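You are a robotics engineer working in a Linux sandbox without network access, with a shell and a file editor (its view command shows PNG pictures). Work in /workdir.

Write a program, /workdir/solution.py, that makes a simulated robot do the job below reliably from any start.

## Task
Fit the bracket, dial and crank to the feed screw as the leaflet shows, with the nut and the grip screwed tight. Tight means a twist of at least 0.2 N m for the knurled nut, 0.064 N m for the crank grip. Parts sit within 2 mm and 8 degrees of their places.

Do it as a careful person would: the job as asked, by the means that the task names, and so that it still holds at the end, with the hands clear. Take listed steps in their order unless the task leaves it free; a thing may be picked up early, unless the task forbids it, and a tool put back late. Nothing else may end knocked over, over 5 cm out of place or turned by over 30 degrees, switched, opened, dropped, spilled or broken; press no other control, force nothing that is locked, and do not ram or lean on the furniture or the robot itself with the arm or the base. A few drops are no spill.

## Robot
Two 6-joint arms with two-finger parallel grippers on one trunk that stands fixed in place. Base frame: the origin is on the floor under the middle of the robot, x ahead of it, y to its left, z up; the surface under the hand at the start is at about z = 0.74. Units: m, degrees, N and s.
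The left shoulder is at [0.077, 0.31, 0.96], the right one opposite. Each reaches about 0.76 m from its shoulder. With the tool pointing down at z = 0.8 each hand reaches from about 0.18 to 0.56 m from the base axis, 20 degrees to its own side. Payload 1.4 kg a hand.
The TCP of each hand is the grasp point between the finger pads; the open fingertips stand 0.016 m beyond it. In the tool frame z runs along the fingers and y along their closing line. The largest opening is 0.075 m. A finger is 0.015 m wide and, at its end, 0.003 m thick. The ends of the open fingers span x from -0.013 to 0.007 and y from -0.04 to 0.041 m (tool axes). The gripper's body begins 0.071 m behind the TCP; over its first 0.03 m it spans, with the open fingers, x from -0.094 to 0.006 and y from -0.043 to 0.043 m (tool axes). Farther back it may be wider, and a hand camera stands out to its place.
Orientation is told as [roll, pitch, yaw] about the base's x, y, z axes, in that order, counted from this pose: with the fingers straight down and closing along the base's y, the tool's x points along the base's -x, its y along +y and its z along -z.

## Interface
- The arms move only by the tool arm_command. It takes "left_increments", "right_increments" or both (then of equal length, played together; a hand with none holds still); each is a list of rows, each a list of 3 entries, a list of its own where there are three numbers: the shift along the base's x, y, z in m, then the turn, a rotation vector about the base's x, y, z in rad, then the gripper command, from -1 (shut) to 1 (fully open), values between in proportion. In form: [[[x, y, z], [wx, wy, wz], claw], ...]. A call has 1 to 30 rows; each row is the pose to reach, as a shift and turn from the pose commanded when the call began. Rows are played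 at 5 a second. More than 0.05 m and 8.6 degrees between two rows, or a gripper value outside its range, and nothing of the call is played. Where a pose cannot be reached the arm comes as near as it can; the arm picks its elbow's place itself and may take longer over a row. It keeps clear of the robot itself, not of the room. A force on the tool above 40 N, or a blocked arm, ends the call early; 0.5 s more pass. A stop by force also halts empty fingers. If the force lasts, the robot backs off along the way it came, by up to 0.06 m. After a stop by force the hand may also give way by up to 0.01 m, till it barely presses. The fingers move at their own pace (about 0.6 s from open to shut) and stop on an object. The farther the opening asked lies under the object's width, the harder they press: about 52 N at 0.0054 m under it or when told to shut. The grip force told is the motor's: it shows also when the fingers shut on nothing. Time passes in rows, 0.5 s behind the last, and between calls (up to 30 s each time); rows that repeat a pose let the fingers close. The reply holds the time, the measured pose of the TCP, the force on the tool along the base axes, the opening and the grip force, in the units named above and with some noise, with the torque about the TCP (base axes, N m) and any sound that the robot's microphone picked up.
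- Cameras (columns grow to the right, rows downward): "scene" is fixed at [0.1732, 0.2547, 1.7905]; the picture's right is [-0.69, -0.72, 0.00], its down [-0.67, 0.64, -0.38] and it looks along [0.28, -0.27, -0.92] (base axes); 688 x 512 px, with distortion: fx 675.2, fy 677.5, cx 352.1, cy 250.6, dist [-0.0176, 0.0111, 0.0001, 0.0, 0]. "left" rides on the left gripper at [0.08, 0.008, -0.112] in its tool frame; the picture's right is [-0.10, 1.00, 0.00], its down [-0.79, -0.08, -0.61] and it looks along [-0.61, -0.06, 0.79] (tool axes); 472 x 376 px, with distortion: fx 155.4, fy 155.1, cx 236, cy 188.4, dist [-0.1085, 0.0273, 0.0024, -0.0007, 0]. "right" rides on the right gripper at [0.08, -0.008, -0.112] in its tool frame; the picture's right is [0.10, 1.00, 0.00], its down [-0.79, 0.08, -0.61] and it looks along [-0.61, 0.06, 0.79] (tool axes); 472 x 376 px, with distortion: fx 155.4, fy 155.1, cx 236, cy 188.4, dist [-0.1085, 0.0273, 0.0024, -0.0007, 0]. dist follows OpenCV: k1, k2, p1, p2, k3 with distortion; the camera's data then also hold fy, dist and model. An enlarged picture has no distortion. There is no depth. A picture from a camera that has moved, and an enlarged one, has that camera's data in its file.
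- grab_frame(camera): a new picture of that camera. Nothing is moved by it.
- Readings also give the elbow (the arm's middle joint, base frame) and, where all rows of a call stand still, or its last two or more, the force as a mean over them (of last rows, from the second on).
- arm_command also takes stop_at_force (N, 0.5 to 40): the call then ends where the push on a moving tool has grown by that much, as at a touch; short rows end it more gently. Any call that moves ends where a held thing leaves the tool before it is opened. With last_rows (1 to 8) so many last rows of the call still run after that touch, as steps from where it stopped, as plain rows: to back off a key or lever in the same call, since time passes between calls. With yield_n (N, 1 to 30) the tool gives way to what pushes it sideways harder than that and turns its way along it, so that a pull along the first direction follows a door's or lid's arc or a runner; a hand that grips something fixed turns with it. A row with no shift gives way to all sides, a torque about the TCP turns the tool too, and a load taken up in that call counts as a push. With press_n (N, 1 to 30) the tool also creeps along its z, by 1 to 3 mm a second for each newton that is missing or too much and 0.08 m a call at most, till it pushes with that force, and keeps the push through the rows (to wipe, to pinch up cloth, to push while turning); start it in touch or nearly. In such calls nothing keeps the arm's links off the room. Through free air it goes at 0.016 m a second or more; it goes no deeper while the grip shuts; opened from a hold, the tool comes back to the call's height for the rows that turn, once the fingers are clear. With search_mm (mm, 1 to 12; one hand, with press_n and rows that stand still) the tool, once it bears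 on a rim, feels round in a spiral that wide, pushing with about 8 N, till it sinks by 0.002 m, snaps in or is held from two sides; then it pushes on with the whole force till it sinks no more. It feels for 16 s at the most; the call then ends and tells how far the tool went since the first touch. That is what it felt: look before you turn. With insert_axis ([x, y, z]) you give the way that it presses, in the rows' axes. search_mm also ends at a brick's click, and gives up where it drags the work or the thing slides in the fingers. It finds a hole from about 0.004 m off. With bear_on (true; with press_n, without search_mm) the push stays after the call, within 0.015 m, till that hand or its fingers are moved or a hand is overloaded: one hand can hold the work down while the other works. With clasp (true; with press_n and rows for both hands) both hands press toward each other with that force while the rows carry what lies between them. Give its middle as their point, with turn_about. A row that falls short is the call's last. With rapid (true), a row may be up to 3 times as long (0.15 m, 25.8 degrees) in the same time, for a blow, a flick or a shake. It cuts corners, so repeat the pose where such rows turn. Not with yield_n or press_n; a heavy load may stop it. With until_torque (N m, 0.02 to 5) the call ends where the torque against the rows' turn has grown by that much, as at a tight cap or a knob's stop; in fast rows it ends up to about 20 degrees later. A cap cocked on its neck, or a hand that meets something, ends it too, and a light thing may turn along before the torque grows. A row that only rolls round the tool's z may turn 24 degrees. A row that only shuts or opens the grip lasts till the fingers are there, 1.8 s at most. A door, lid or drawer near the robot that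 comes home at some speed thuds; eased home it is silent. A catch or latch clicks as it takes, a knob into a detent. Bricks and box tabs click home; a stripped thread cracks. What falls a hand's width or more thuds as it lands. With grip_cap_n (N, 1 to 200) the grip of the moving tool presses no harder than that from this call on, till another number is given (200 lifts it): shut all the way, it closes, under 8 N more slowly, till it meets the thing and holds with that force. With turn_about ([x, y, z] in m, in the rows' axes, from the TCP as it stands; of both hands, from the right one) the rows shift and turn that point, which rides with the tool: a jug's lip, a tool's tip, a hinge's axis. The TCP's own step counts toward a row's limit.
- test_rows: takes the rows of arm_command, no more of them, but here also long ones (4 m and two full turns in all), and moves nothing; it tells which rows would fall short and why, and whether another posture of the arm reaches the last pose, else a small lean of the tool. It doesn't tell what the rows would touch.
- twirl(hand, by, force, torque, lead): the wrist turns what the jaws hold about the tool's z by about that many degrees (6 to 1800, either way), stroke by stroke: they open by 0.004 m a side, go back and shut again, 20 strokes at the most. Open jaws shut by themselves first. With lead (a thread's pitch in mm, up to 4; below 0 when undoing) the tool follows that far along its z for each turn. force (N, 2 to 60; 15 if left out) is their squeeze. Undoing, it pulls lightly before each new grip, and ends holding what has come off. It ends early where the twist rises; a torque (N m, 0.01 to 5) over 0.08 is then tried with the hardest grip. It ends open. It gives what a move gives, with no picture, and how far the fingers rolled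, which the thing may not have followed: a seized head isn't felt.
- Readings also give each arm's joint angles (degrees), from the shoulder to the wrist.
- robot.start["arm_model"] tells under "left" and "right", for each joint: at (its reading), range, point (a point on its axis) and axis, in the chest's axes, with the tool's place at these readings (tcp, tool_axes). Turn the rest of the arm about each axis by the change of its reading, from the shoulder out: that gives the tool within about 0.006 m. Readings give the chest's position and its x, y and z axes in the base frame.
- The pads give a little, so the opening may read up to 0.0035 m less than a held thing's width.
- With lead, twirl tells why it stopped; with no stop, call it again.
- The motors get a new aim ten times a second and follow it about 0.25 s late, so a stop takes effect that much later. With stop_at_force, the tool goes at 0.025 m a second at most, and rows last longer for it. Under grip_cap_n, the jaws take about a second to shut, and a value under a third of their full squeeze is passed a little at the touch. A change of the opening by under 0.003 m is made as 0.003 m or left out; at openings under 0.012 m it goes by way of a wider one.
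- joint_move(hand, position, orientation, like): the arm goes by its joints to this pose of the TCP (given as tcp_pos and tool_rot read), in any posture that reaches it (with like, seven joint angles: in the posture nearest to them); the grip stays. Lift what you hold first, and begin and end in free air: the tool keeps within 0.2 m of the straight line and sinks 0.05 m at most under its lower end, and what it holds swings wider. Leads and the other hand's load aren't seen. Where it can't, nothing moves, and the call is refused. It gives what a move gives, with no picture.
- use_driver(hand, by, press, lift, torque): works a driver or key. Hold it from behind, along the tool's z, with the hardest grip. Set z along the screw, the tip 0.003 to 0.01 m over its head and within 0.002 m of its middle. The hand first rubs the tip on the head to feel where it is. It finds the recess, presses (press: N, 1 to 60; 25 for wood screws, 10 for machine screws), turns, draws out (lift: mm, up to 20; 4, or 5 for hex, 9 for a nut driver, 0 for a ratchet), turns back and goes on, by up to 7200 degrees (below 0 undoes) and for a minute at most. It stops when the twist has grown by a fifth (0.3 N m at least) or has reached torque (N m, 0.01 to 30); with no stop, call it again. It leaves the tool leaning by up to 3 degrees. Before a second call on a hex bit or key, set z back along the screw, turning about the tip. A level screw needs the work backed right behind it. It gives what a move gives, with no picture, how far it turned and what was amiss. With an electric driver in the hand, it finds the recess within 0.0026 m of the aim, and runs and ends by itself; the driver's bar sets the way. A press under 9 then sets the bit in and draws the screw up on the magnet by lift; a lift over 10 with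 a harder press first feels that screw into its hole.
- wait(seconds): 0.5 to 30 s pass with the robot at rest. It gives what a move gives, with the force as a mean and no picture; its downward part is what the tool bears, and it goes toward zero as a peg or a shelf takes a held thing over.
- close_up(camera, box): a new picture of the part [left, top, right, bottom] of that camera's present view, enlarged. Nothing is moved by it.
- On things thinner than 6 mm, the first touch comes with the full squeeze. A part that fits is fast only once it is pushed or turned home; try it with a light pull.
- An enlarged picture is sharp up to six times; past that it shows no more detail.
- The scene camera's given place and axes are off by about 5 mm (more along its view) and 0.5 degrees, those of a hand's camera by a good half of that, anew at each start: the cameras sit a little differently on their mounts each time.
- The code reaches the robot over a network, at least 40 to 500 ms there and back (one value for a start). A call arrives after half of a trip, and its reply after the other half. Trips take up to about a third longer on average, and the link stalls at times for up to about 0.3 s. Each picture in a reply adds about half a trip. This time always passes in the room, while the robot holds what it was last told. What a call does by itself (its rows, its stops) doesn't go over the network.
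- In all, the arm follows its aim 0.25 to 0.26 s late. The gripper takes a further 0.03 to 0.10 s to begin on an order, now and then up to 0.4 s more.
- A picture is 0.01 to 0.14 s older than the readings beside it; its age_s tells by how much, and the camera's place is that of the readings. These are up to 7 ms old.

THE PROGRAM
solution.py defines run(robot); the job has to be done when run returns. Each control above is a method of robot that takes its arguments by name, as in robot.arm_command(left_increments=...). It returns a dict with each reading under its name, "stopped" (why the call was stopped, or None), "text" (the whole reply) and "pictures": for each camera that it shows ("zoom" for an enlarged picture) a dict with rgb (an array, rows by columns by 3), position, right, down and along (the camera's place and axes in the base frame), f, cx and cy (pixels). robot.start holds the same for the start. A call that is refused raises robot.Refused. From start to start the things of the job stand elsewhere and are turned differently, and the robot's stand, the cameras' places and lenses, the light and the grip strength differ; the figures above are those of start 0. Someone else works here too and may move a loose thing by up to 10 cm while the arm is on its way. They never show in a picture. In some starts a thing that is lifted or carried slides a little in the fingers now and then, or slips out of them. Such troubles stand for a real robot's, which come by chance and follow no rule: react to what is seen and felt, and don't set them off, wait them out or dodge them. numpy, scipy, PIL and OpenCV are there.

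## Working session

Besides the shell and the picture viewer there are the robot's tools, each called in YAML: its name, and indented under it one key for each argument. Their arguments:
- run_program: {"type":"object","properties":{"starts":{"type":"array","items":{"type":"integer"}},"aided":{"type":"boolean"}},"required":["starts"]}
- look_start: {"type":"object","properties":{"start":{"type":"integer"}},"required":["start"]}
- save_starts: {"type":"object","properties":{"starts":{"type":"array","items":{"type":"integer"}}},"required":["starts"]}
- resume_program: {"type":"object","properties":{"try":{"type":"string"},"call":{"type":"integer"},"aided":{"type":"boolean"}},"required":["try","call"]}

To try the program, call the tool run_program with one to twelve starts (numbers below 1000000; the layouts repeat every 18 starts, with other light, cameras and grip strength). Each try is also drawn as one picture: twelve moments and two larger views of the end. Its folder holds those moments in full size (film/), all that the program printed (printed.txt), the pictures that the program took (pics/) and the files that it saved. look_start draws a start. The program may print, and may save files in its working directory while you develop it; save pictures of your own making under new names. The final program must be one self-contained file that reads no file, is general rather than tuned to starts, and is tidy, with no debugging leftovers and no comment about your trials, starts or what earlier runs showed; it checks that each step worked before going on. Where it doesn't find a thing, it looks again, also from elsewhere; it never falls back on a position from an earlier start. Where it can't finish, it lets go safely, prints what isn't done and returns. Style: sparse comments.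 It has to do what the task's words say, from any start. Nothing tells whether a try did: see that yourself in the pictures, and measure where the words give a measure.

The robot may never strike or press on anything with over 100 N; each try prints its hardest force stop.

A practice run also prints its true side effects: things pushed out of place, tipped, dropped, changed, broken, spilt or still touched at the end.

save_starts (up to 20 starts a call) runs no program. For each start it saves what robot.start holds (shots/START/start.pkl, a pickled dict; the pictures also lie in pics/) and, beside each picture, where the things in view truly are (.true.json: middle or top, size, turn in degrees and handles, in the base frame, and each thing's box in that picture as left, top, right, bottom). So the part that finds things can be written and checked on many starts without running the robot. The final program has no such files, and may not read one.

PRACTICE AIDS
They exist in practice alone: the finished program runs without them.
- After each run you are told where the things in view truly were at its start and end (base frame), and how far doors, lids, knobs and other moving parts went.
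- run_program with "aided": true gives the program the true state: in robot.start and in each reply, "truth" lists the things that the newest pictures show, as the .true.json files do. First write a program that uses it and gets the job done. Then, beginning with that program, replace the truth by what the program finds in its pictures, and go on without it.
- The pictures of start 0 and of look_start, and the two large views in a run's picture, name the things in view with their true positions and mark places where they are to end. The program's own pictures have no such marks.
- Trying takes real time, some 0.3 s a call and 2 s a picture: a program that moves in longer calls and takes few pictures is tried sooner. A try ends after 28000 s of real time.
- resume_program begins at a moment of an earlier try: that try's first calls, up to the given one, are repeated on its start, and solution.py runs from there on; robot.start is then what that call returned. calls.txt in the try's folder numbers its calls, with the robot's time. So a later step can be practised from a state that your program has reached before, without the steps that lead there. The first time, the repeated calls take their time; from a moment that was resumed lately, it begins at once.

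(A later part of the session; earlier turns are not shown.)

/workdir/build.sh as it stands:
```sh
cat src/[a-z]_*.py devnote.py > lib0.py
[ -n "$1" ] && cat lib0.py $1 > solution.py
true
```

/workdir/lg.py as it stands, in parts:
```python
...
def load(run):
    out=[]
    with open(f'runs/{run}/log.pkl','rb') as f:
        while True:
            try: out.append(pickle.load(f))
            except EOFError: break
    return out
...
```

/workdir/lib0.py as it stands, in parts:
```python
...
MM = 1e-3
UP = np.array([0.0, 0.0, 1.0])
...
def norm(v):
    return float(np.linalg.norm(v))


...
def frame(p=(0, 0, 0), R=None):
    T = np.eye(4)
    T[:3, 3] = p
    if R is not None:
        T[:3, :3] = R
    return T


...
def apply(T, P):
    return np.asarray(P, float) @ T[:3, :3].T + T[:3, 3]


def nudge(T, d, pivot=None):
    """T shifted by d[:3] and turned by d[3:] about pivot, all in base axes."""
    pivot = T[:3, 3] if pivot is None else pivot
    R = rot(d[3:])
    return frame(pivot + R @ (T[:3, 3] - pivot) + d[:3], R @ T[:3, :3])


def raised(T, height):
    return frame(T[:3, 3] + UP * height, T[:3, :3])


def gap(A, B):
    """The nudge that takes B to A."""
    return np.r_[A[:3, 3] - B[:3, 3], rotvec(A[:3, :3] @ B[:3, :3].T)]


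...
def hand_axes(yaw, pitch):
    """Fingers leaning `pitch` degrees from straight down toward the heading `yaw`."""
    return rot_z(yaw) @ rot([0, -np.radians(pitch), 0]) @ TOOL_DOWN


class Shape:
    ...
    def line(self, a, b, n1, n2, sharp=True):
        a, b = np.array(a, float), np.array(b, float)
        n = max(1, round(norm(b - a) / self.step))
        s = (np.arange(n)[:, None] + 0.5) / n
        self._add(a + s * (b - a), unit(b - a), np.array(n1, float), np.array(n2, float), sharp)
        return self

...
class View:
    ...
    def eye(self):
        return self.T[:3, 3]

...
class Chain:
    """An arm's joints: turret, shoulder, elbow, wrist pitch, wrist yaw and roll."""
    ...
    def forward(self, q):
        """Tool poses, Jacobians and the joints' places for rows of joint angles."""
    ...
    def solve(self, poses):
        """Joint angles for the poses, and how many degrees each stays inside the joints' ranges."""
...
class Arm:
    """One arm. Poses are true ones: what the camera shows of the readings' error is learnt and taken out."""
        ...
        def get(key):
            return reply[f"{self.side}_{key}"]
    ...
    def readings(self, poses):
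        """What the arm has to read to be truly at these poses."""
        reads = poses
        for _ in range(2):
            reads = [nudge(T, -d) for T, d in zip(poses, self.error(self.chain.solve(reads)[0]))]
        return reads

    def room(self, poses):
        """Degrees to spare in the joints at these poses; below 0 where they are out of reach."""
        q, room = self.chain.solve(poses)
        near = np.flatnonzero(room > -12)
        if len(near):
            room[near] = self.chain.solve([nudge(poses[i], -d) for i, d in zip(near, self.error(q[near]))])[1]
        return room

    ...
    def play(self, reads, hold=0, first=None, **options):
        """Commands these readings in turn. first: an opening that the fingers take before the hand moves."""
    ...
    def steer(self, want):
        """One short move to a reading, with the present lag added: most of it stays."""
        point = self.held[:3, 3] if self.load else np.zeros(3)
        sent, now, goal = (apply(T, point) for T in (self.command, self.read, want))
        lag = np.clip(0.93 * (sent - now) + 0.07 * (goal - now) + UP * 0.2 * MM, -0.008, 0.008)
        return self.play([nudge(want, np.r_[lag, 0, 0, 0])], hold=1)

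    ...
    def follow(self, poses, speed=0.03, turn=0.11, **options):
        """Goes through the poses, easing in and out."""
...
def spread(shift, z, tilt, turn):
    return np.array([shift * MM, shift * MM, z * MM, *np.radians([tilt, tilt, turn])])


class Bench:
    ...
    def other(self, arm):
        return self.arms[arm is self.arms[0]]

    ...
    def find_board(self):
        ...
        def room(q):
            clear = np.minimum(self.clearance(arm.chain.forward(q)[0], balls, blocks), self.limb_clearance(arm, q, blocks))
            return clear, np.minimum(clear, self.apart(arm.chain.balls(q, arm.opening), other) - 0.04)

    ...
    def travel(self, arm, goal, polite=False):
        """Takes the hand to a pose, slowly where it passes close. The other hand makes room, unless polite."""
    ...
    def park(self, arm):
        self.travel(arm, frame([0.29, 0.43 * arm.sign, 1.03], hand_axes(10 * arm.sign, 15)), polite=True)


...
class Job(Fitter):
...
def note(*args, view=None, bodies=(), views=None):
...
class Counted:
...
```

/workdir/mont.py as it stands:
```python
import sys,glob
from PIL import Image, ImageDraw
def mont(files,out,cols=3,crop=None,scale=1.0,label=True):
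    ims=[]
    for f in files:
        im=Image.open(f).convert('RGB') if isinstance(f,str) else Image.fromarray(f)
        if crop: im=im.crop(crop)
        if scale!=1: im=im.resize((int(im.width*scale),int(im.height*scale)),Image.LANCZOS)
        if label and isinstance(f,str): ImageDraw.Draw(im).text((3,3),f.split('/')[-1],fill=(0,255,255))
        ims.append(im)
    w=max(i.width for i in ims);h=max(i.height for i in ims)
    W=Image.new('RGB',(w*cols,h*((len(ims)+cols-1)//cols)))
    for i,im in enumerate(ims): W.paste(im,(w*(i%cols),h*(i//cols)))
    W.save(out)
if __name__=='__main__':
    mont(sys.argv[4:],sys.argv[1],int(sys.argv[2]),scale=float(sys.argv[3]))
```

```bash
cd /workdir && cat > t29.py <<'EOF'
exec(open('lg.py').read())
import sys
start=pickle.load(open('shots/5/start.pkl','rb'))
CH={s:Chain(start,s) for s in ('left','right')}
np.set_printoptions(precision=2,suppress=True,linewidth=200,floatmode='fixed',sign=' ')
n=0
for r in load('038_start59'):
    if r[0]=='play' and r[2]=='steer' and r[1] in (67,69):
        _,cnt,fn,side,(c0,r0,t0),reads,hold,first,c1,r1,t1,F,M,w,ld=r
        q=np.degrees(CH[side].solve([c0,r0,c1,r1])[0])
        print('dcmd',(q[2]-q[0])[1:5],'dread',(q[3]-q[1])[1:5],'lag',(q[2]-q[3])[1:5],round(t1-t0,2))
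        n+=1
        if n>13: break
print(q[3])
EOF
python t29.py
```

```text
dcmd [-0.11  1.26 -1.25 -0.22] dread [ 0.05  0.85 -0.84 -0.08] lag [-0.14  0.31 -0.47  0.37] 3.1
dcmd [-0.09  1.19 -1.10  0.05] dread [-0.08  1.10 -1.02  0.04] lag [-0.15  0.40 -0.55  0.38] 1.2
dcmd [-0.12  1.27 -1.14  0.01] dread [-0.25  1.68 -1.34  0.03] lag [-0.03 -0.02 -0.35  0.36] 1.3
dcmd [ 0.26 -0.79  0.53 -0.03] dread [ 0.21 -0.91  0.11 -0.07] lag [ 0.03  0.11  0.06  0.40] 1.2
dcmd [-0.79  1.94 -1.15  0.05] dread [-0.31  1.84 -0.74  0.01] lag [-0.46  0.20 -0.35  0.44] 1.2
dcmd [ 0.70 -2.43  1.74 -0.05] dread [ 0.26 -1.93  0.37  0.03] lag [-0.02 -0.29  1.01  0.35] 1.2
dcmd [-1.41  3.51 -2.09  0.01] dread [-0.73  2.72 -0.58 -0.05] lag [-0.70  0.50 -0.50  0.42] 1.3
dcmd [ 1.34 -3.55  2.20  0.05] dread [ 0.47 -2.80  0.63  0.04] lag [ 0.17 -0.25  1.07  0.42] 1.2
dcmd [-1.51  4.39 -2.88 -0.06] dread [-0.83  3.83 -1.60  0.02] lag [-0.51  0.32 -0.21  0.35] 1.3
dcmd [  4.90 -11.02   8.88   0.11] dread [  4.43 -11.00   7.70   0.07] lag [ 0.13 -0.08  1.21  0.39] 2.4
dcmd [-2.24  5.71 -3.46 -0.01] dread [-1.74  5.65 -2.61  0.07] lag [-0.37 -0.02  0.35  0.31] 1.2
dcmd [ 1.98 -6.14  4.16  0.04] dread [ 1.31 -5.91  3.39  0.07] lag [ 0.30 -0.26  1.12  0.28] 1.3
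dcmd [-1.50  4.45 -2.94 -0.02] dread [-0.99  4.40 -2.00 -0.11] lag [-0.21 -0.21  0.18  0.36] 1.2
dcmd [ 1.99 -5.27  3.28  0.00] dread [ 1.45 -4.95  2.20  0.07] lag [ 0.33 -0.53  1.25  0.30] 1.3
[ 26.91  49.80  45.04  44.73  86.31   0.48]
```

```bash
cd /workdir && cat > e26.py <<'EOF'


FR = np.radians([0.15, 0.3, 0.25, 0.7, 0.7, 0.5])
_p = Arm.play
def play2(self, reads, hold=0, first=None, **options):
    q = self.chain.solve([self.command, *reads])[0]
    way = getattr(self, "way", np.zeros(6))
    for step in np.diff(q, axis=0):
        way = np.clip(way + step / FR, -1, 1)
    self.way = way
    return _p(self, reads, hold, first, **options)
Arm.play = play2

def steer2(self, want):
    sent, now = self.chain.solve([self.command, self.read])[0]
    lever = self.read[:3, :3] @ (self.held[:3, 3] if self.load else np.zeros(3))
    J, miss = self.chain.forward(now[None])[1][0], gap(want, self.read)
    J[:3] += np.cross(J[3:].T, lever).T
    miss[:3] += np.cross(miss[3:], lever)
    scale = spread(0.4, 0.8, 1, 1.5)
    A = (J / scale[:, None]) * np.array(list(product((0, 1), repeat=6)))[:, None]
    steps = np.linalg.pinv(A) @ (miss / scale)
    slack = np.where(np.abs(steps) > 1e-6, np.sign(steps) - self.way, 0) * FR
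    cost = (((A @ steps[..., None])[..., 0] - miss / scale) ** 2).sum(1) + ((PEN * A * slack[:, None]) ** 2).sum((1, 2))
    best = cost.argmin()
    shares = np.arange(1, ROWS + 1)[:, None] / ROWS
    q = sent + GAIN * slack[best] * np.minimum(1, shares * 2) + steps[best] * shares
    return self.play(list(self.chain.forward(q)[0]), hold=HOLD)

def run(robot):
    global PEN, ROWS, GAIN, HOLD
    job = Job(Counted(robot)); job.find_board()
    old = Arm.steer
    for arm, heading in [(job.arms[0], -35), (job.arms[1], 60)]:
        job.park(job.other(arm))
        T = frame(apply(job.base, [0.02, 0.06 * arm.sign, 0.2]), hand_axes(heading, 45))
        note("ROOM", arm.room([T]))
        for name, fn, PEN, ROWS, GAIN, HOLD in [("old", old, 0, 0, 0, 1), ("r1", steer2, .3, 1, .85, 1), ("r3", steer2, .3, 3, .85, 1), ("r5", steer2, .3, 5, .85, 1), ("r3p0", steer2, 0, 3, .85, 1), ("r3g5", steer2, .3, 3, .5, 1)]:
            Arm.steer = fn
            rng = np.random.default_rng(1)
            for rep in range(2):
                job.travel(arm, raised(T, 0.04) if rep else nudge(T, np.r_[-.04, 0, .02, 0, 0, 0])); arm.follow([raised(T, 0.02)], 0.02, hold=2)
                aim = arm.readings([T])[0]; d = np.zeros(2)
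                for z, jump in [(15, 2.5), (10, 0), (6, 0), (6, 0), (2, 1), (-2, 0), (-6, 0), (-10, 0), (-15, .7), (-20, 0), (-25, 0), (-30, 0)]:
                    d = d + rng.normal(size=2) * jump * MM * .7
                    want = nudge(aim, np.r_[d, z * MM, 0, 0, 0])
                    arm.steer(want)
                    note("CASE", arm.side, name, z, *(gap(arm.read, want) * np.r_[[1e3] * 3, [57.3] * 3]))
EOF
sh build.sh e26.py; cat > t30.py <<'EOF'
import sys,glob,collections,numpy as np
for f in sorted(glob.glob(f'runs/{sys.argv[1]}_*/notes.txt')):
    D=collections.defaultdict(list)
    for l in open(f):
        w=l.split()
        if w[1]=='CASE': D[w[2],w[3]].append([float(x) for x in w[4:]])
    print(f)
    for k,v in D.items():
        v=np.array(v); a=v[v[:,0]<12]; lat=np.hypot(a[:,1],a[:,2])
        print(k,'lat rms %.2f max %.2f | z mean %.2f rms %.2f max %.1f| rot rms %.2f max %.1f | first %.1f'%(np.sqrt((lat**2).mean()),lat.max(),a[:,3].mean(),np.sqrt((a[:,3]**2).mean()),abs(a[:,3]).max(),np.sqrt((a[:,4:6]**2).sum(1).mean()),np.linalg.norm(a[:,4:6],axis=1).max(),np.linalg.norm(v[v[:,0]==15,1:4],axis=1).mean()))
EOF
```

```text
(no output)
```

run_program:
  starts: [54,59]

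```text
start 54: the program ran to its end; ended at 531 s after 342 calls; force stops 0; side effects: none; picture: runs/039_start54/film.png
truly, at the start (base frame, m): thrust race middle [0.365, 0.025, 0.766], turned -90.0 degrees; thrust race middle [0.365, 0.085, 0.766], turned -90.0 degrees; screw bracket middle [0.44, 0.041, 0.765], turned 139.0 degrees; dial hub middle [0.365, 0.239, 0.768], turned -8.0 degrees; graduated dial middle [0.541, 0.21, 0.764], turned -85.0 degrees; fibre washer middle [0.365, -0.195, 0.764], turned -90.0 degrees; crank arm middle [0.48, -0.249, 0.768], turned -90.0 degrees; black washer middle [0.365, -0.26, 0.764], turned -90.0 degrees; knurled nut middle [0.556, -0.176, 0.763], turned -171.0 degrees; crank grip middle [0.48, -0.355, 0.788], turned -90.0 degrees; feed screw middle [0.48, -0.085, 0.845], turned -90.0 degrees; feed screw board middle [0.445, -0.085, 0.758], turned -90.0 degrees
truly, at the end (base frame, m): thrust race middle [0.365, 0.025, 0.766], turned -90.0 degrees; thrust race middle [0.365, 0.085, 0.766], turned -90.0 degrees; screw bracket middle [0.44, 0.041, 0.765], turned 139.0 degrees; dial hub middle [0.365, 0.239, 0.768], turned -8.0 degrees; graduated dial middle [0.541, 0.21, 0.764], turned -85.0 degrees; fibre washer middle [0.365, -0.195, 0.764], turned -90.0 degrees; crank arm middle [0.48, -0.249, 0.768], turned -90.0 degrees; black washer middle [0.365, -0.26, 0.764], turned -90.0 degrees; knurled nut middle [0.556, -0.176, 0.763], turned -171.0 degrees; crank grip middle [0.48, -0.355, 0.788], turned -90.0 degrees; feed screw middle [0.48, -0.085, 0.845], turned -90.0 degrees; feed screw board middle [0.445, -0.085, 0.758], turned -90.0 degrees; leaflet middle [0.728, -0.051, 0.873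], turned -90.0 degrees

start 59: the program crashed; ended at 330 s after 188 calls; force stops 0; side effects: none; picture: runs/039_start59/film.png
truly, at the start (base frame, m): thrust race middle [0.465, 0.125, 0.766], turned -90.0 degrees; thrust race middle [0.465, 0.185, 0.766], turned -90.0 degrees; screw bracket middle [0.439, 0.032, 0.765], turned 53.0 degrees; dial hub middle [0.626, 0.231, 0.768], turned -4.0 degrees; graduated dial middle [0.472, 0.302, 0.764], turned 38.0 degrees; fibre washer middle [0.465, -0.095, 0.764], turned -90.0 degrees; crank arm middle [0.58, -0.149, 0.768], turned -90.0 degrees; black washer middle [0.465, -0.16, 0.764], turned -90.0 degrees; knurled nut middle [0.434, -0.309, 0.763], turned 101.0 degrees; crank grip middle [0.58, -0.255, 0.788], turned -90.0 degrees
truly, at the end (base frame, m): thrust race middle [0.465, 0.125, 0.766], turned -90.0 degrees; thrust race middle [0.465, 0.185, 0.766], turned -90.0 degrees; screw bracket middle [0.439, 0.032, 0.765], turned 53.0 degrees; dial hub middle [0.626, 0.231, 0.768], turned -4.0 degrees; graduated dial middle [0.472, 0.302, 0.764], turned 38.0 degrees; fibre washer middle [0.465, -0.095, 0.764], turned -90.0 degrees; crank arm middle [0.58, -0.149, 0.768], turned -90.0 degrees; black washer middle [0.465, -0.16, 0.764], turned -90.0 degrees; knurled nut middle [0.434, -0.309, 0.763], turned 101.0 degrees; crank grip middle [0.58, -0.255, 0.788], turned -90.0 degrees; feed screw middle [0.58, 0.015, 0.845], turned -90.0 degrees; feed screw board middle [0.545, 0.015, 0.758], turned -90.0 degrees; leaflet middle [0.815, -0.097, 0.873], turned -89.0 degrees
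Traceback (most recent call last):
  File "solution.py", line 2117, in run
    job.travel(arm, raised(T, 0.04) if rep else nudge(T, np.r_[-.04, 0, .02, 0, 0, 0])); arm.follow([raised(T, 0.02)], 0.02, hold=2)
    ~~~~~~~~~~^^^^^^^^^^^^^^^^^^^^^^^^^^^^^^^^^^^^^^^^^^^^^^^^^^^^^^^^^^^^^^^^^^^^^^^^^
  File "solution.py", line 1280, in travel
    raise Trouble(f"the {arm.side} arm can't reach where it has to go")
<run_path>.Trouble: the right arm can't reach where it has to go
```

```bash
cd /workdir && python t30.py 039
```

```text
runs/039_start54/notes.txt
('left', 'old') lat rms 0.77 max 1.36 | z mean 0.01 rms 0.91 max 2.3| rot rms 0.52 max 0.7 | first 2.6
('left', 'r1') lat rms 1.15 max 4.61 | z mean -0.05 rms 1.18 max 2.8| rot rms 2.12 max 5.0 | first 0.9
('left', 'r3') lat rms 0.83 max 2.15 | z mean 0.02 rms 0.90 max 2.2| rot rms 1.90 max 4.6 | first 0.9
('left', 'r5') lat rms 1.08 max 3.34 | z mean 0.05 rms 1.15 max 2.7| rot rms 1.95 max 4.6 | first 1.7
('left', 'r3p0') lat rms 2.16 max 3.53 | z mean 0.09 rms 0.99 max 2.7| rot rms 0.26 max 0.4 | first 1.8
('left', 'r3g5') lat rms 1.06 max 3.22 | z mean -0.12 rms 1.20 max 3.7| rot rms 1.90 max 4.5 | first 1.7
('right', 'old') lat rms 0.71 max 1.41 | z mean 0.17 rms 0.87 max 2.0| rot rms 0.45 max 0.7 | first 2.9
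('right', 'r1') lat rms 1.16 max 3.58 | z mean 0.08 rms 1.02 max 2.1| rot rms 1.74 max 3.7 | first 1.0
('right', 'r3') lat rms 1.17 max 3.00 | z mean 0.08 rms 1.38 max 3.5| rot rms 1.82 max 3.9 | first 0.8
('right', 'r5') lat rms 1.04 max 2.80 | z mean 0.21 rms 1.15 max 2.6| rot rms 1.89 max 3.9 | first 2.3
('right', 'r3p0') lat rms 1.62 max 3.34 | z mean -0.17 rms 1.02 max 1.9| rot rms 0.23 max 0.5 | first 1.7
('right', 'r3g5') lat rms 1.40 max 3.98 | z mean -0.15 rms 1.24 max 3.7| rot rms 1.91 max 3.8 | first 1.7
runs/039_start59/notes.txt
('left', 'old') lat rms 3.16 max 5.12 | z mean 0.34 rms 5.30 max 8.5| rot rms 0.87 max 1.4 | first 4.3
('left', 'r1') lat rms 1.25 max 3.09 | z mean 0.17 rms 1.21 max 2.9| rot rms 2.13 max 4.7 | first 2.2
('left', 'r3') lat rms 1.58 max 4.26 | z mean 0.32 rms 1.62 max 3.6| rot rms 2.15 max 5.3 | first 1.4
('left', 'r5') lat rms 1.26 max 2.98 | z mean 0.15 rms 1.45 max 3.1| rot rms 2.13 max 4.8 | first 1.3
('left', 'r3p0') lat rms 2.77 max 4.16 | z mean 0.02 rms 1.95 max 4.5| rot rms 0.34 max 0.7 | first 1.3
('left', 'r3g5') lat rms 1.30 max 4.00 | z mean 0.29 rms 1.40 max 3.8| rot rms 2.13 max 4.8 | first 1.4
('right', 'old') lat rms 0.98 max 1.80 | z mean -0.82 rms 2.23 max 4.5| rot rms 1.20 max 1.7 | first 6.6
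```

```bash
cd /workdir && cat plot.py | head -30; cat > t31.py <<'EOF'
exec(open('lg.py').read())
import sys
rows=[]
for run,s in (('039_start54',0),('039_start59',5)):
    start=pickle.load(open(f'shots/{s}/start.pkl','rb'))
    CH={s:Chain(start,s) for s in ('left','right')}
    for r in load(run):
        if r[0]=='play' and r[2] in('play2',):
            _,cnt,fn,side,(c0,r0,t0),reads,hold,first,c1,r1,t1,F,M,w,ld=r
            if hold==1: rows.append((run,side,len(reads),np.degrees(CH[side].solve([c0,r0,c1,r1])[0]),F,M))
pickle.dump(rows,open('/tmp/steer.pkl','wb'))
im=np.full((900,1500,3),255,np.uint8)
for k,(run,side) in enumerate([('039_start54','left'),('039_start54','right'),('039_start59','left')]):
  for j in range(5):
    cx,cy=150+300*j,150+300*k
    cv2.line(im,(cx-140,cy),(cx+140,cy),(200,200,200));cv2.line(im,(cx,cy-140),(cx,cy+140),(200,200,200));cv2.line(im,(cx-70,cy+140),(cx+70,cy-140),(200,200,200))
    for r in rows:
        if r[:2]==(run,side):
            c0,r0,c1,r1=r[3][:,j]
            cv2.circle(im,(int(cx+np.clip((c1-r0)*50,-145,145)),int(cy-(c1-r1)*100)),2,{1:(0,0,255),3:(0,150,0),5:(255,0,0)}.get(r[2],0),-1)
cv2.imwrite('/tmp/m.png',im)
EOF
python t31.py
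```

```text
import numpy as np, cv2
def panel(x,y,c,xl,yl,title='',w=320,h=320):
    im=np.full((h,w,3),255,np.uint8)
    X=lambda v:int((v-xl[0])/(xl[1]-xl[0])*w); Y=lambda v:int(h-(v-yl[0])/(yl[1]-yl[0])*h)
    for g in range(-10,11):
        cv2.line(im,(X(g),0),(X(g),h),(200,200,200) if g else (90,90,90)); cv2.line(im,(0,Y(g)),(w,Y(g)),(200,200,200) if g else (90,90,90))
    col=cv2.applyColorMap((np.clip(c,0,1)*255).astype(np.uint8)[:,None],cv2.COLORMAP_TURBO)[:,0]
    for a,b,k in zip(x,y,col): cv2.circle(im,(X(a),Y(b)),1,k.tolist(),-1)
    cv2.putText(im,title,(4,14),0,.5,(0,0,0)); cv2.rectangle(im,(0,0),(w-1,h-1),(0,0,0))
    return im
```

View /tmp/m.png

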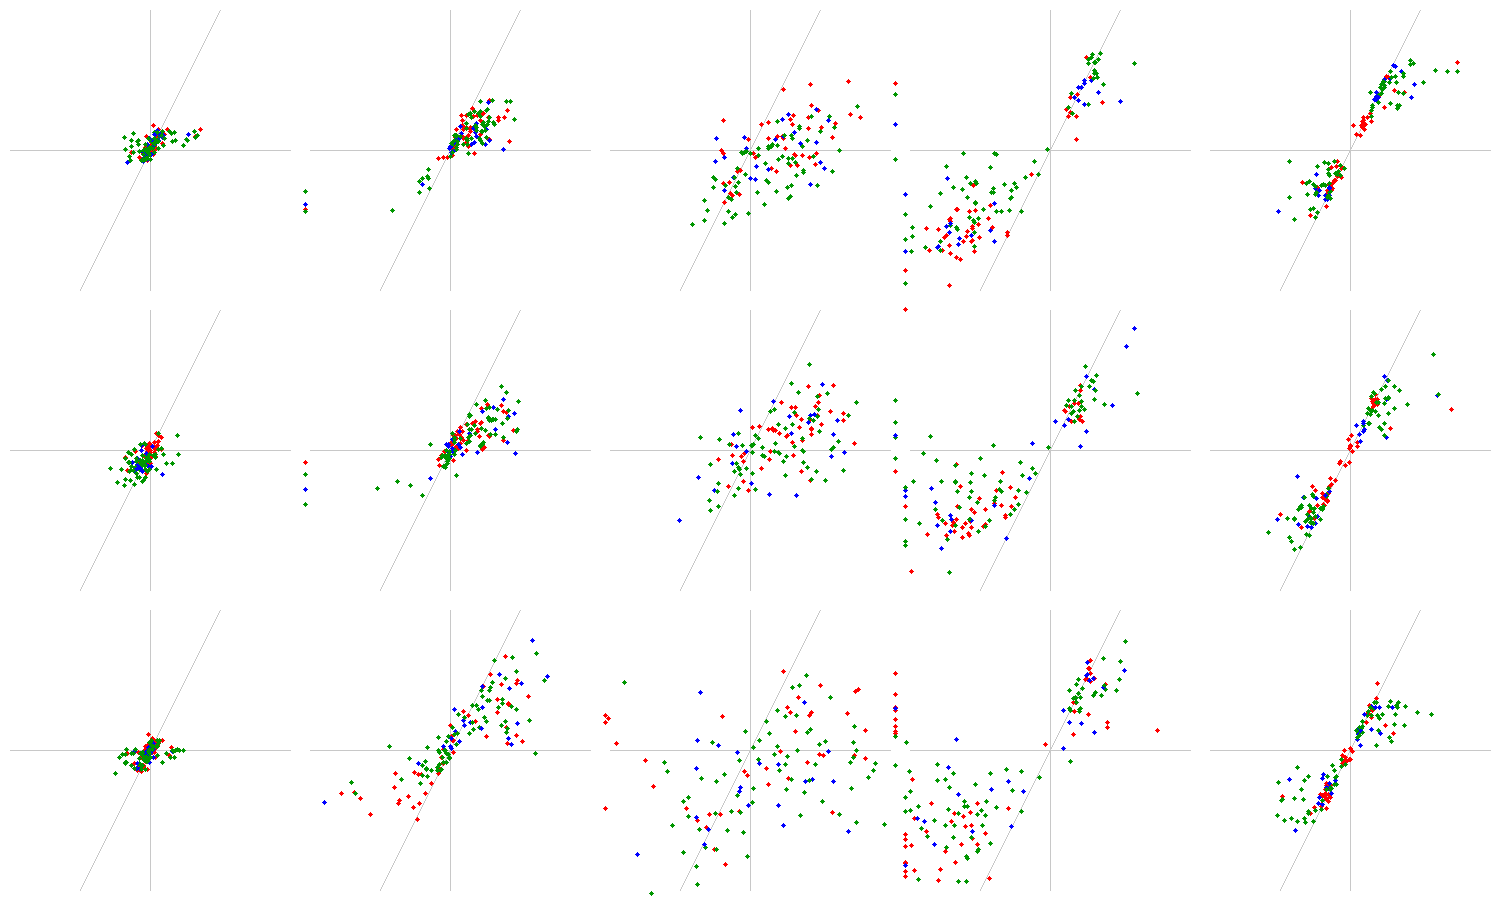

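```bash
cd /workdir && cat > e27.py <<'EOF'


def steer1(self, want):
    point = self.held[:3, 3] if self.load else np.zeros(3)
    sent, now, goal = (apply(T, point) for T in (self.command, self.read, want))
    lag = np.clip(sent - now + (np.array([G, G, GZ]) - 1) * (goal - now), -0.008, 0.008)
    return self.play([nudge(want, np.r_[lag, 0, 0, 0])], hold=HOLD)

def steer3(self, want):
    sent, now = self.chain.solve([self.command, self.read])[0]
    J, miss = self.chain.forward(now[None])[1][0], gap(want, self.read)
    step = np.linalg.solve(J, np.r_[0, 0, GZ * miss[2], GR * gap(want, self.command)[3:]])
    step[:3] += np.linalg.solve(J[:3, :3], np.r_[G * miss[:2], 0])
    return self.play(list(self.chain.forward((sent + step)[None])[0]), hold=HOLD)

def steer4(self, want):
    sent, now, ideal = self.chain.solve([self.command, self.read, nudge(want, self.bias)])[0]
    J = self.chain.forward(now[None])[1][0][:3]
    def lag(q):
        return SLACK * np.tanh((TAKE_UP * (q - sent) + LINGER * (sent - now)) / SLACK)
    q = ideal.copy()
    for _ in range(5):
        q[:3] += np.linalg.solve(J[:, :3].T @ J[:, :3] + 1e-5 * np.eye(3), J[:, :3].T @ J @ (ideal - q + lag(q)))
    stopped = self.play(list(self.chain.forward(q[None])[0]), hold=1)
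    self.bias[:3] += np.clip(0.3 * gap(want, self.read)[:3], -0.6 * MM, 0.6 * MM)
    return stopped

def run(robot):
    global G, GZ, GR, HOLD
    job = Job(Counted(robot)); job.find_board()
    for arm, heading in [(job.arms[0], -35), (job.arms[1], 30)]:
        job.park(job.other(arm))
        T = frame(apply(job.base, [0.02 * (arm.sign > 0), 0.06 * arm.sign, 0.2]), hand_axes(heading, 45))
        note("ROOM", arm.room([T]))
        for name, fn, G, GZ, GR, HOLD in CASES:
            Arm.steer = fn
            rng = np.random.default_rng(1)
            for rep in range(2):
                job.travel(arm, raised(T, 0.04) if rep else nudge(T, np.r_[-.04, 0, .02, 0, 0, 0])); arm.follow([raised(T, 0.02)], 0.02, hold=2)
                aim = arm.readings([T])[0]; d = np.zeros(2); arm.bias = np.r_[UP * 0.8 * MM, 0, 0, 0]
                for z, jump in [(15, 2.5), (10, 0), (6, 0), (6, 0), (2, 1), (-2, 0), (-6, 0), (-10, 0), (-15, .7), (-20, 0), (-25, 0), (-30, 0)]:
                    d = d + rng.normal(size=2) * jump * MM * .7
                    want = nudge(aim, np.r_[d, z * MM, 0, 0, 0])
                    arm.steer(want)
                    note("CASE", arm.side, name, z, *(gap(arm.read, want) * np.r_[[1e3] * 3, [57.3] * 3]))
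CASES = [("g.6", steer1, .6, 1, 0, 1), ("g.5z.8h3", steer1, .5, .8, 0, 3), ("big1", steer3, 1, 1, .2, 1), ("big.8z.8", steer3, .8, .8, .2, 1), ("big.8h3", steer3, .8, .9, .2, 3), ("slack", steer4, 0, 0, 0, 1)]
EOF
sed -n 15,17p src_v2/d_arm.py | sed 's/^    //' >> e27.py; tail -3 e27.py; sh build.sh e27.py
```

```text
SLACK = np.radians([0.56, 0.5, 1.46, 0.89, 0.67, 0.65])
TAKE_UP = np.array([0.18, 0.49, 0.18, 0.93, 0.79, 0.91])
LINGER = np.array([0.74, 0.62, 0.44, 0.87, 0.79, 0.89])
```

run_program:
  starts: [54,59]

```text
start 54: the program ran to its end; ended at 472 s after 342 calls; force stops 0; side effects: none; picture: runs/040_start54/film.png
truly, at the start (base frame, m): thrust race middle [0.365, 0.025, 0.766], turned -90.0 degrees; thrust race middle [0.365, 0.085, 0.766], turned -90.0 degrees; screw bracket middle [0.44, 0.041, 0.765], turned 139.0 degrees; dial hub middle [0.365, 0.239, 0.768], turned -8.0 degrees; graduated dial middle [0.541, 0.21, 0.764], turned -85.0 degrees; fibre washer middle [0.365, -0.195, 0.764], turned -90.0 degrees; crank arm middle [0.48, -0.249, 0.768], turned -90.0 degrees; black washer middle [0.365, -0.26, 0.764], turned -90.0 degrees; knurled nut middle [0.556, -0.176, 0.763], turned -171.0 degrees; crank grip middle [0.48, -0.355, 0.788], turned -90.0 degrees; feed screw middle [0.48, -0.085, 0.845], turned -90.0 degrees; feed screw board middle [0.445, -0.085, 0.758], turned -90.0 degrees
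truly, at the end (base frame, m): thrust race middle [0.365, 0.025, 0.766], turned -90.0 degrees; thrust race middle [0.365, 0.085, 0.766], turned -90.0 degrees; screw bracket middle [0.44, 0.041, 0.765], turned 139.0 degrees; dial hub middle [0.365, 0.239, 0.768], turned -8.0 degrees; graduated dial middle [0.541, 0.21, 0.764], turned -85.0 degrees; fibre washer middle [0.365, -0.195, 0.764], turned -90.0 degrees; crank arm middle [0.48, -0.249, 0.768], turned -90.0 degrees; black washer middle [0.365, -0.26, 0.764], turned -90.0 degrees; knurled nut middle [0.556, -0.176, 0.763], turned -171.0 degrees; crank grip middle [0.48, -0.355, 0.788], turned -90.0 degrees; feed screw middle [0.48, -0.085, 0.845], turned -90.0 degrees; feed screw board middle [0.445, -0.085, 0.758], turned -90.0 degrees; leaflet middle [0.728, -0.051, 0.873], turned -90.0 degrees

start 59: the program ran to its end; ended at 539 s after 342 calls; force stops 0; side effects: none; picture: runs/040_start59/film.png
truly, at the start (base frame, m): thrust race middle [0.465, 0.125, 0.766], turned -90.0 degrees; thrust race middle [0.465, 0.185, 0.766], turned -90.0 degrees; screw bracket middle [0.439, 0.032, 0.765], turned 53.0 degrees; dial hub middle [0.626, 0.231, 0.768], turned -4.0 degrees; graduated dial middle [0.472, 0.302, 0.764], turned 38.0 degrees; fibre washer middle [0.465, -0.095, 0.764], turned -90.0 degrees; crank arm middle [0.58, -0.149, 0.768], turned -90.0 degrees; black washer middle [0.465, -0.16, 0.764], turned -90.0 degrees; knurled nut middle [0.434, -0.309, 0.763], turned 101.0 degrees; crank grip middle [0.58, -0.255, 0.788], turned -90.0 degrees
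truly, at the end (base frame, m): thrust race middle [0.465, 0.125, 0.766], turned -90.0 degrees; thrust race middle [0.465, 0.185, 0.766], turned -90.0 degrees; screw bracket middle [0.439, 0.032, 0.765], turned 53.0 degrees; dial hub middle [0.626, 0.231, 0.768], turned -4.0 degrees; graduated dial middle [0.472, 0.302, 0.764], turned 38.0 degrees; fibre washer middle [0.465, -0.095, 0.764], turned -90.0 degrees; crank arm middle [0.58, -0.149, 0.768], turned -90.0 degrees; black washer middle [0.465, -0.16, 0.764], turned -90.0 degrees; knurled nut middle [0.434, -0.309, 0.763], turned 101.0 degrees; crank grip middle [0.58, -0.255, 0.788], turned -90.0 degrees; feed screw middle [0.58, 0.015, 0.845], turned -90.0 degrees; feed screw board middle [0.545, 0.015, 0.758], turned -90.0 degrees; leaflet middle [0.815, -0.097, 0.873], turned -89.0 degrees
```

```bash
cd /workdir && python t30.py 040
```

```text
runs/040_start54/notes.txt
('left', 'g.6') lat rms 0.83 max 1.93 | z mean -0.05 rms 0.82 max 2.1| rot rms 0.46 max 0.7 | first 2.7
('left', 'g.5z.8h3') lat rms 0.64 max 1.24 | z mean 1.04 rms 1.22 max 2.1| rot rms 0.44 max 0.6 | first 3.0
('left', 'big1') lat rms 1.00 max 2.54 | z mean 0.29 rms 1.82 max 4.8| rot rms 0.55 max 1.1 | first 3.9
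('left', 'big.8z.8') lat rms 0.96 max 2.39 | z mean 1.14 rms 1.82 max 3.8| rot rms 0.47 max 0.9 | first 2.1
('left', 'big.8h3') lat rms 0.63 max 1.03 | z mean 0.66 rms 1.30 max 3.0| rot rms 0.42 max 0.7 | first 3.1
('left', 'slack') lat rms 0.82 max 1.52 | z mean 0.01 rms 1.07 max 2.1| rot rms 0.54 max 0.9 | first 0.8
('right', 'g.6') lat rms 0.79 max 1.72 | z mean 0.08 rms 0.53 max 1.0| rot rms 0.31 max 0.5 | first 2.7
('right', 'g.5z.8h3') lat rms 0.81 max 2.12 | z mean 1.13 rms 1.30 max 2.5| rot rms 0.34 max 0.6 | first 2.5
('right', 'big1') lat rms 0.70 max 1.24 | z mean 0.20 rms 0.73 max 2.0| rot rms 0.48 max 0.8 | first 3.3
('right', 'big.8z.8') lat rms 0.69 max 2.20 | z mean 1.07 rms 1.26 max 2.2| rot rms 0.33 max 0.4 | first 2.3
('right', 'big.8h3') lat rms 0.75 max 1.72 | z mean 0.48 rms 0.72 max 1.7| rot rms 0.34 max 0.5 | first 2.0
('right', 'slack') lat rms 0.79 max 1.29 | z mean 0.17 rms 0.96 max 2.0| rot rms 0.41 max 0.7 | first 1.3
runs/040_start59/notes.txt
('left', 'g.6') lat rms 0.69 max 1.73 | z mean 0.46 rms 1.48 max 4.2| rot rms 0.76 max 1.0 | first 4.6
('left', 'g.5z.8h3') lat rms 0.83 max 1.76 | z mean 1.24 rms 1.73 max 4.1| rot rms 0.72 max 1.0 | first 2.4
('left', 'big1') lat rms 0.92 max 2.04 | z mean 0.54 rms 2.06 max 6.3| rot rms 0.70 max 1.2 | first 5.0
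('left', 'big.8z.8') lat rms 0.80 max 1.80 | z mean 1.42 rms 2.13 max 5.9| rot rms 0.80 max 1.2 | first 4.5
('left', 'big.8h3') lat rms 0.67 max 1.97 | z mean 0.88 rms 1.37 max 2.9| rot rms 0.73 max 1.0 | first 3.5
('left', 'slack') lat rms 1.05 max 1.79 | z mean -0.07 rms 1.41 max 3.3| rot rms 0.45 max 0.8 | first 1.9
('right', 'g.6') lat rms 0.73 max 1.40 | z mean 0.22 rms 1.28 max 3.0| rot rms 0.58 max 1.0 | first 3.2
('right', 'g.5z.8h3') lat rms 0.75 max 1.32 | z mean 1.37 rms 1.59 max 3.0| rot rms 0.55 max 0.9 | first 2.7
('right', 'big1') lat rms 0.83 max 1.83 | z mean 0.47 rms 1.74 max 3.8| rot rms 0.63 max 1.2 | first 5.1
('right', 'big.8z.8') lat rms 0.86 max 1.72 | z mean 1.39 rms 1.90 max 4.1| rot rms 0.70 max 1.2 | first 4.1
('right', 'big.8h3') lat rms 0.70 max 1.45 | z mean 0.79 rms 1.51 max 3.4| rot rms 0.61 max 1.1 | first 3.3
('right', 'slack') lat rms 0.90 max 2.09 | z mean 0.16 rms 1.19 max 2.4| rot rms 0.24 max 0.5 | first 3.0
```

```bash
cd /workdir && awk '/won.t go down/{p=1} p' runs/038_start54/notes.txt | grep -v "glide\|travel\|look " | head -24 | cut -c1-140; n=$(awk '/won.t go down/{p=1} p' runs/038_start54/notes.txt | grep "measure grip" | head -1 | grep -o "#[0-9]*" | tr -d '#'); python mont.py /tmp/m.png 2 0.8 runs/037_start59/dbg/058.jpg runs/037_start59/dbg/059.jpg runs/038_start54/dbg/$((n-1)).jpg runs/038_start54/dbg/$n.jpg
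```

```text
47s TROUBLE Trouble the grip won't go down
47s    TRUE crank grip [3.0 -42.0 193.0] foot/top [163.0 222.0] tilt 2 yaw -9.000
47s CHECKPOINT p9_1 call 857 t 1256.4
48s held 0.899 [1.7 0.8 -0.9 0.1 0.9 0.0] at [-16.6 -264.9 30.5] 22.6 #267
48s measure grip 0 (0.092 0.067) [11.8 -273.0 -5.7] 0.320 0.000 #268
48s    TRUE crank grip [66.0 -311.0 8.0] foot/top [-6.0 21.0] tilt 88 yaw -127.0
48s TROUBLE Lost the grip didn't stay where it was set down
48s    TRUE crank grip [66.0 -311.0 8.0] foot/top [-6.0 21.0] tilt 88 yaw -127.0
48s CHECKPOINT p9_2 call 876 t 1287.8
49s measure grip 0 (0.299) [40.3 -297.1 0.0] 0.001 0.000 #270
49s measure grip 88 (0.216) [26.1 -272.0 6.1] 88.0 -43.0 #271
49s spot grip 0.262 0.299 0.326 0.001
49s measure grip 0 (0.090 0.055 0.086 0.094) [-43.8 -319.4 -3.9] 34.6 0.367 #272
49s measure grip 88 (0.272 0.139) [-65.1 -352.3 -8.9] 88.0 0.409 #273
49s spot grip 0.123 0.272 0.007 88.0
49s measure grip 0 (0.095 0.114 0.090 0.057) [-30.0 -330.3 -13.4] 12.4 -0.036 #274
50s measure grip 88 (0.258 0.144) [-42.6 -351.7 -8.9] 88.0 -0.405 #275
50s spot grip 0.122 0.258 0.013 88.0
50s measure grip 0 (0.053) [-66.0 -564.0 -15.0] 0.001 0.000 #276
50s measure grip 88 (0.144) [-22.5 -603.8 -8.8] 88.1 179.1 #277
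50s spot grip 0.115 0.144 0.103 88.1
50s measure grip 0 (0.184) [40.6 -302.8 0.0] 0.002 -0.000 #279
50s measure grip 88 (0.447) [91.7 -325.5 6.2] 88.2 151.0 #280
50s spot grip 0.204 0.447 0.377 88.2
```

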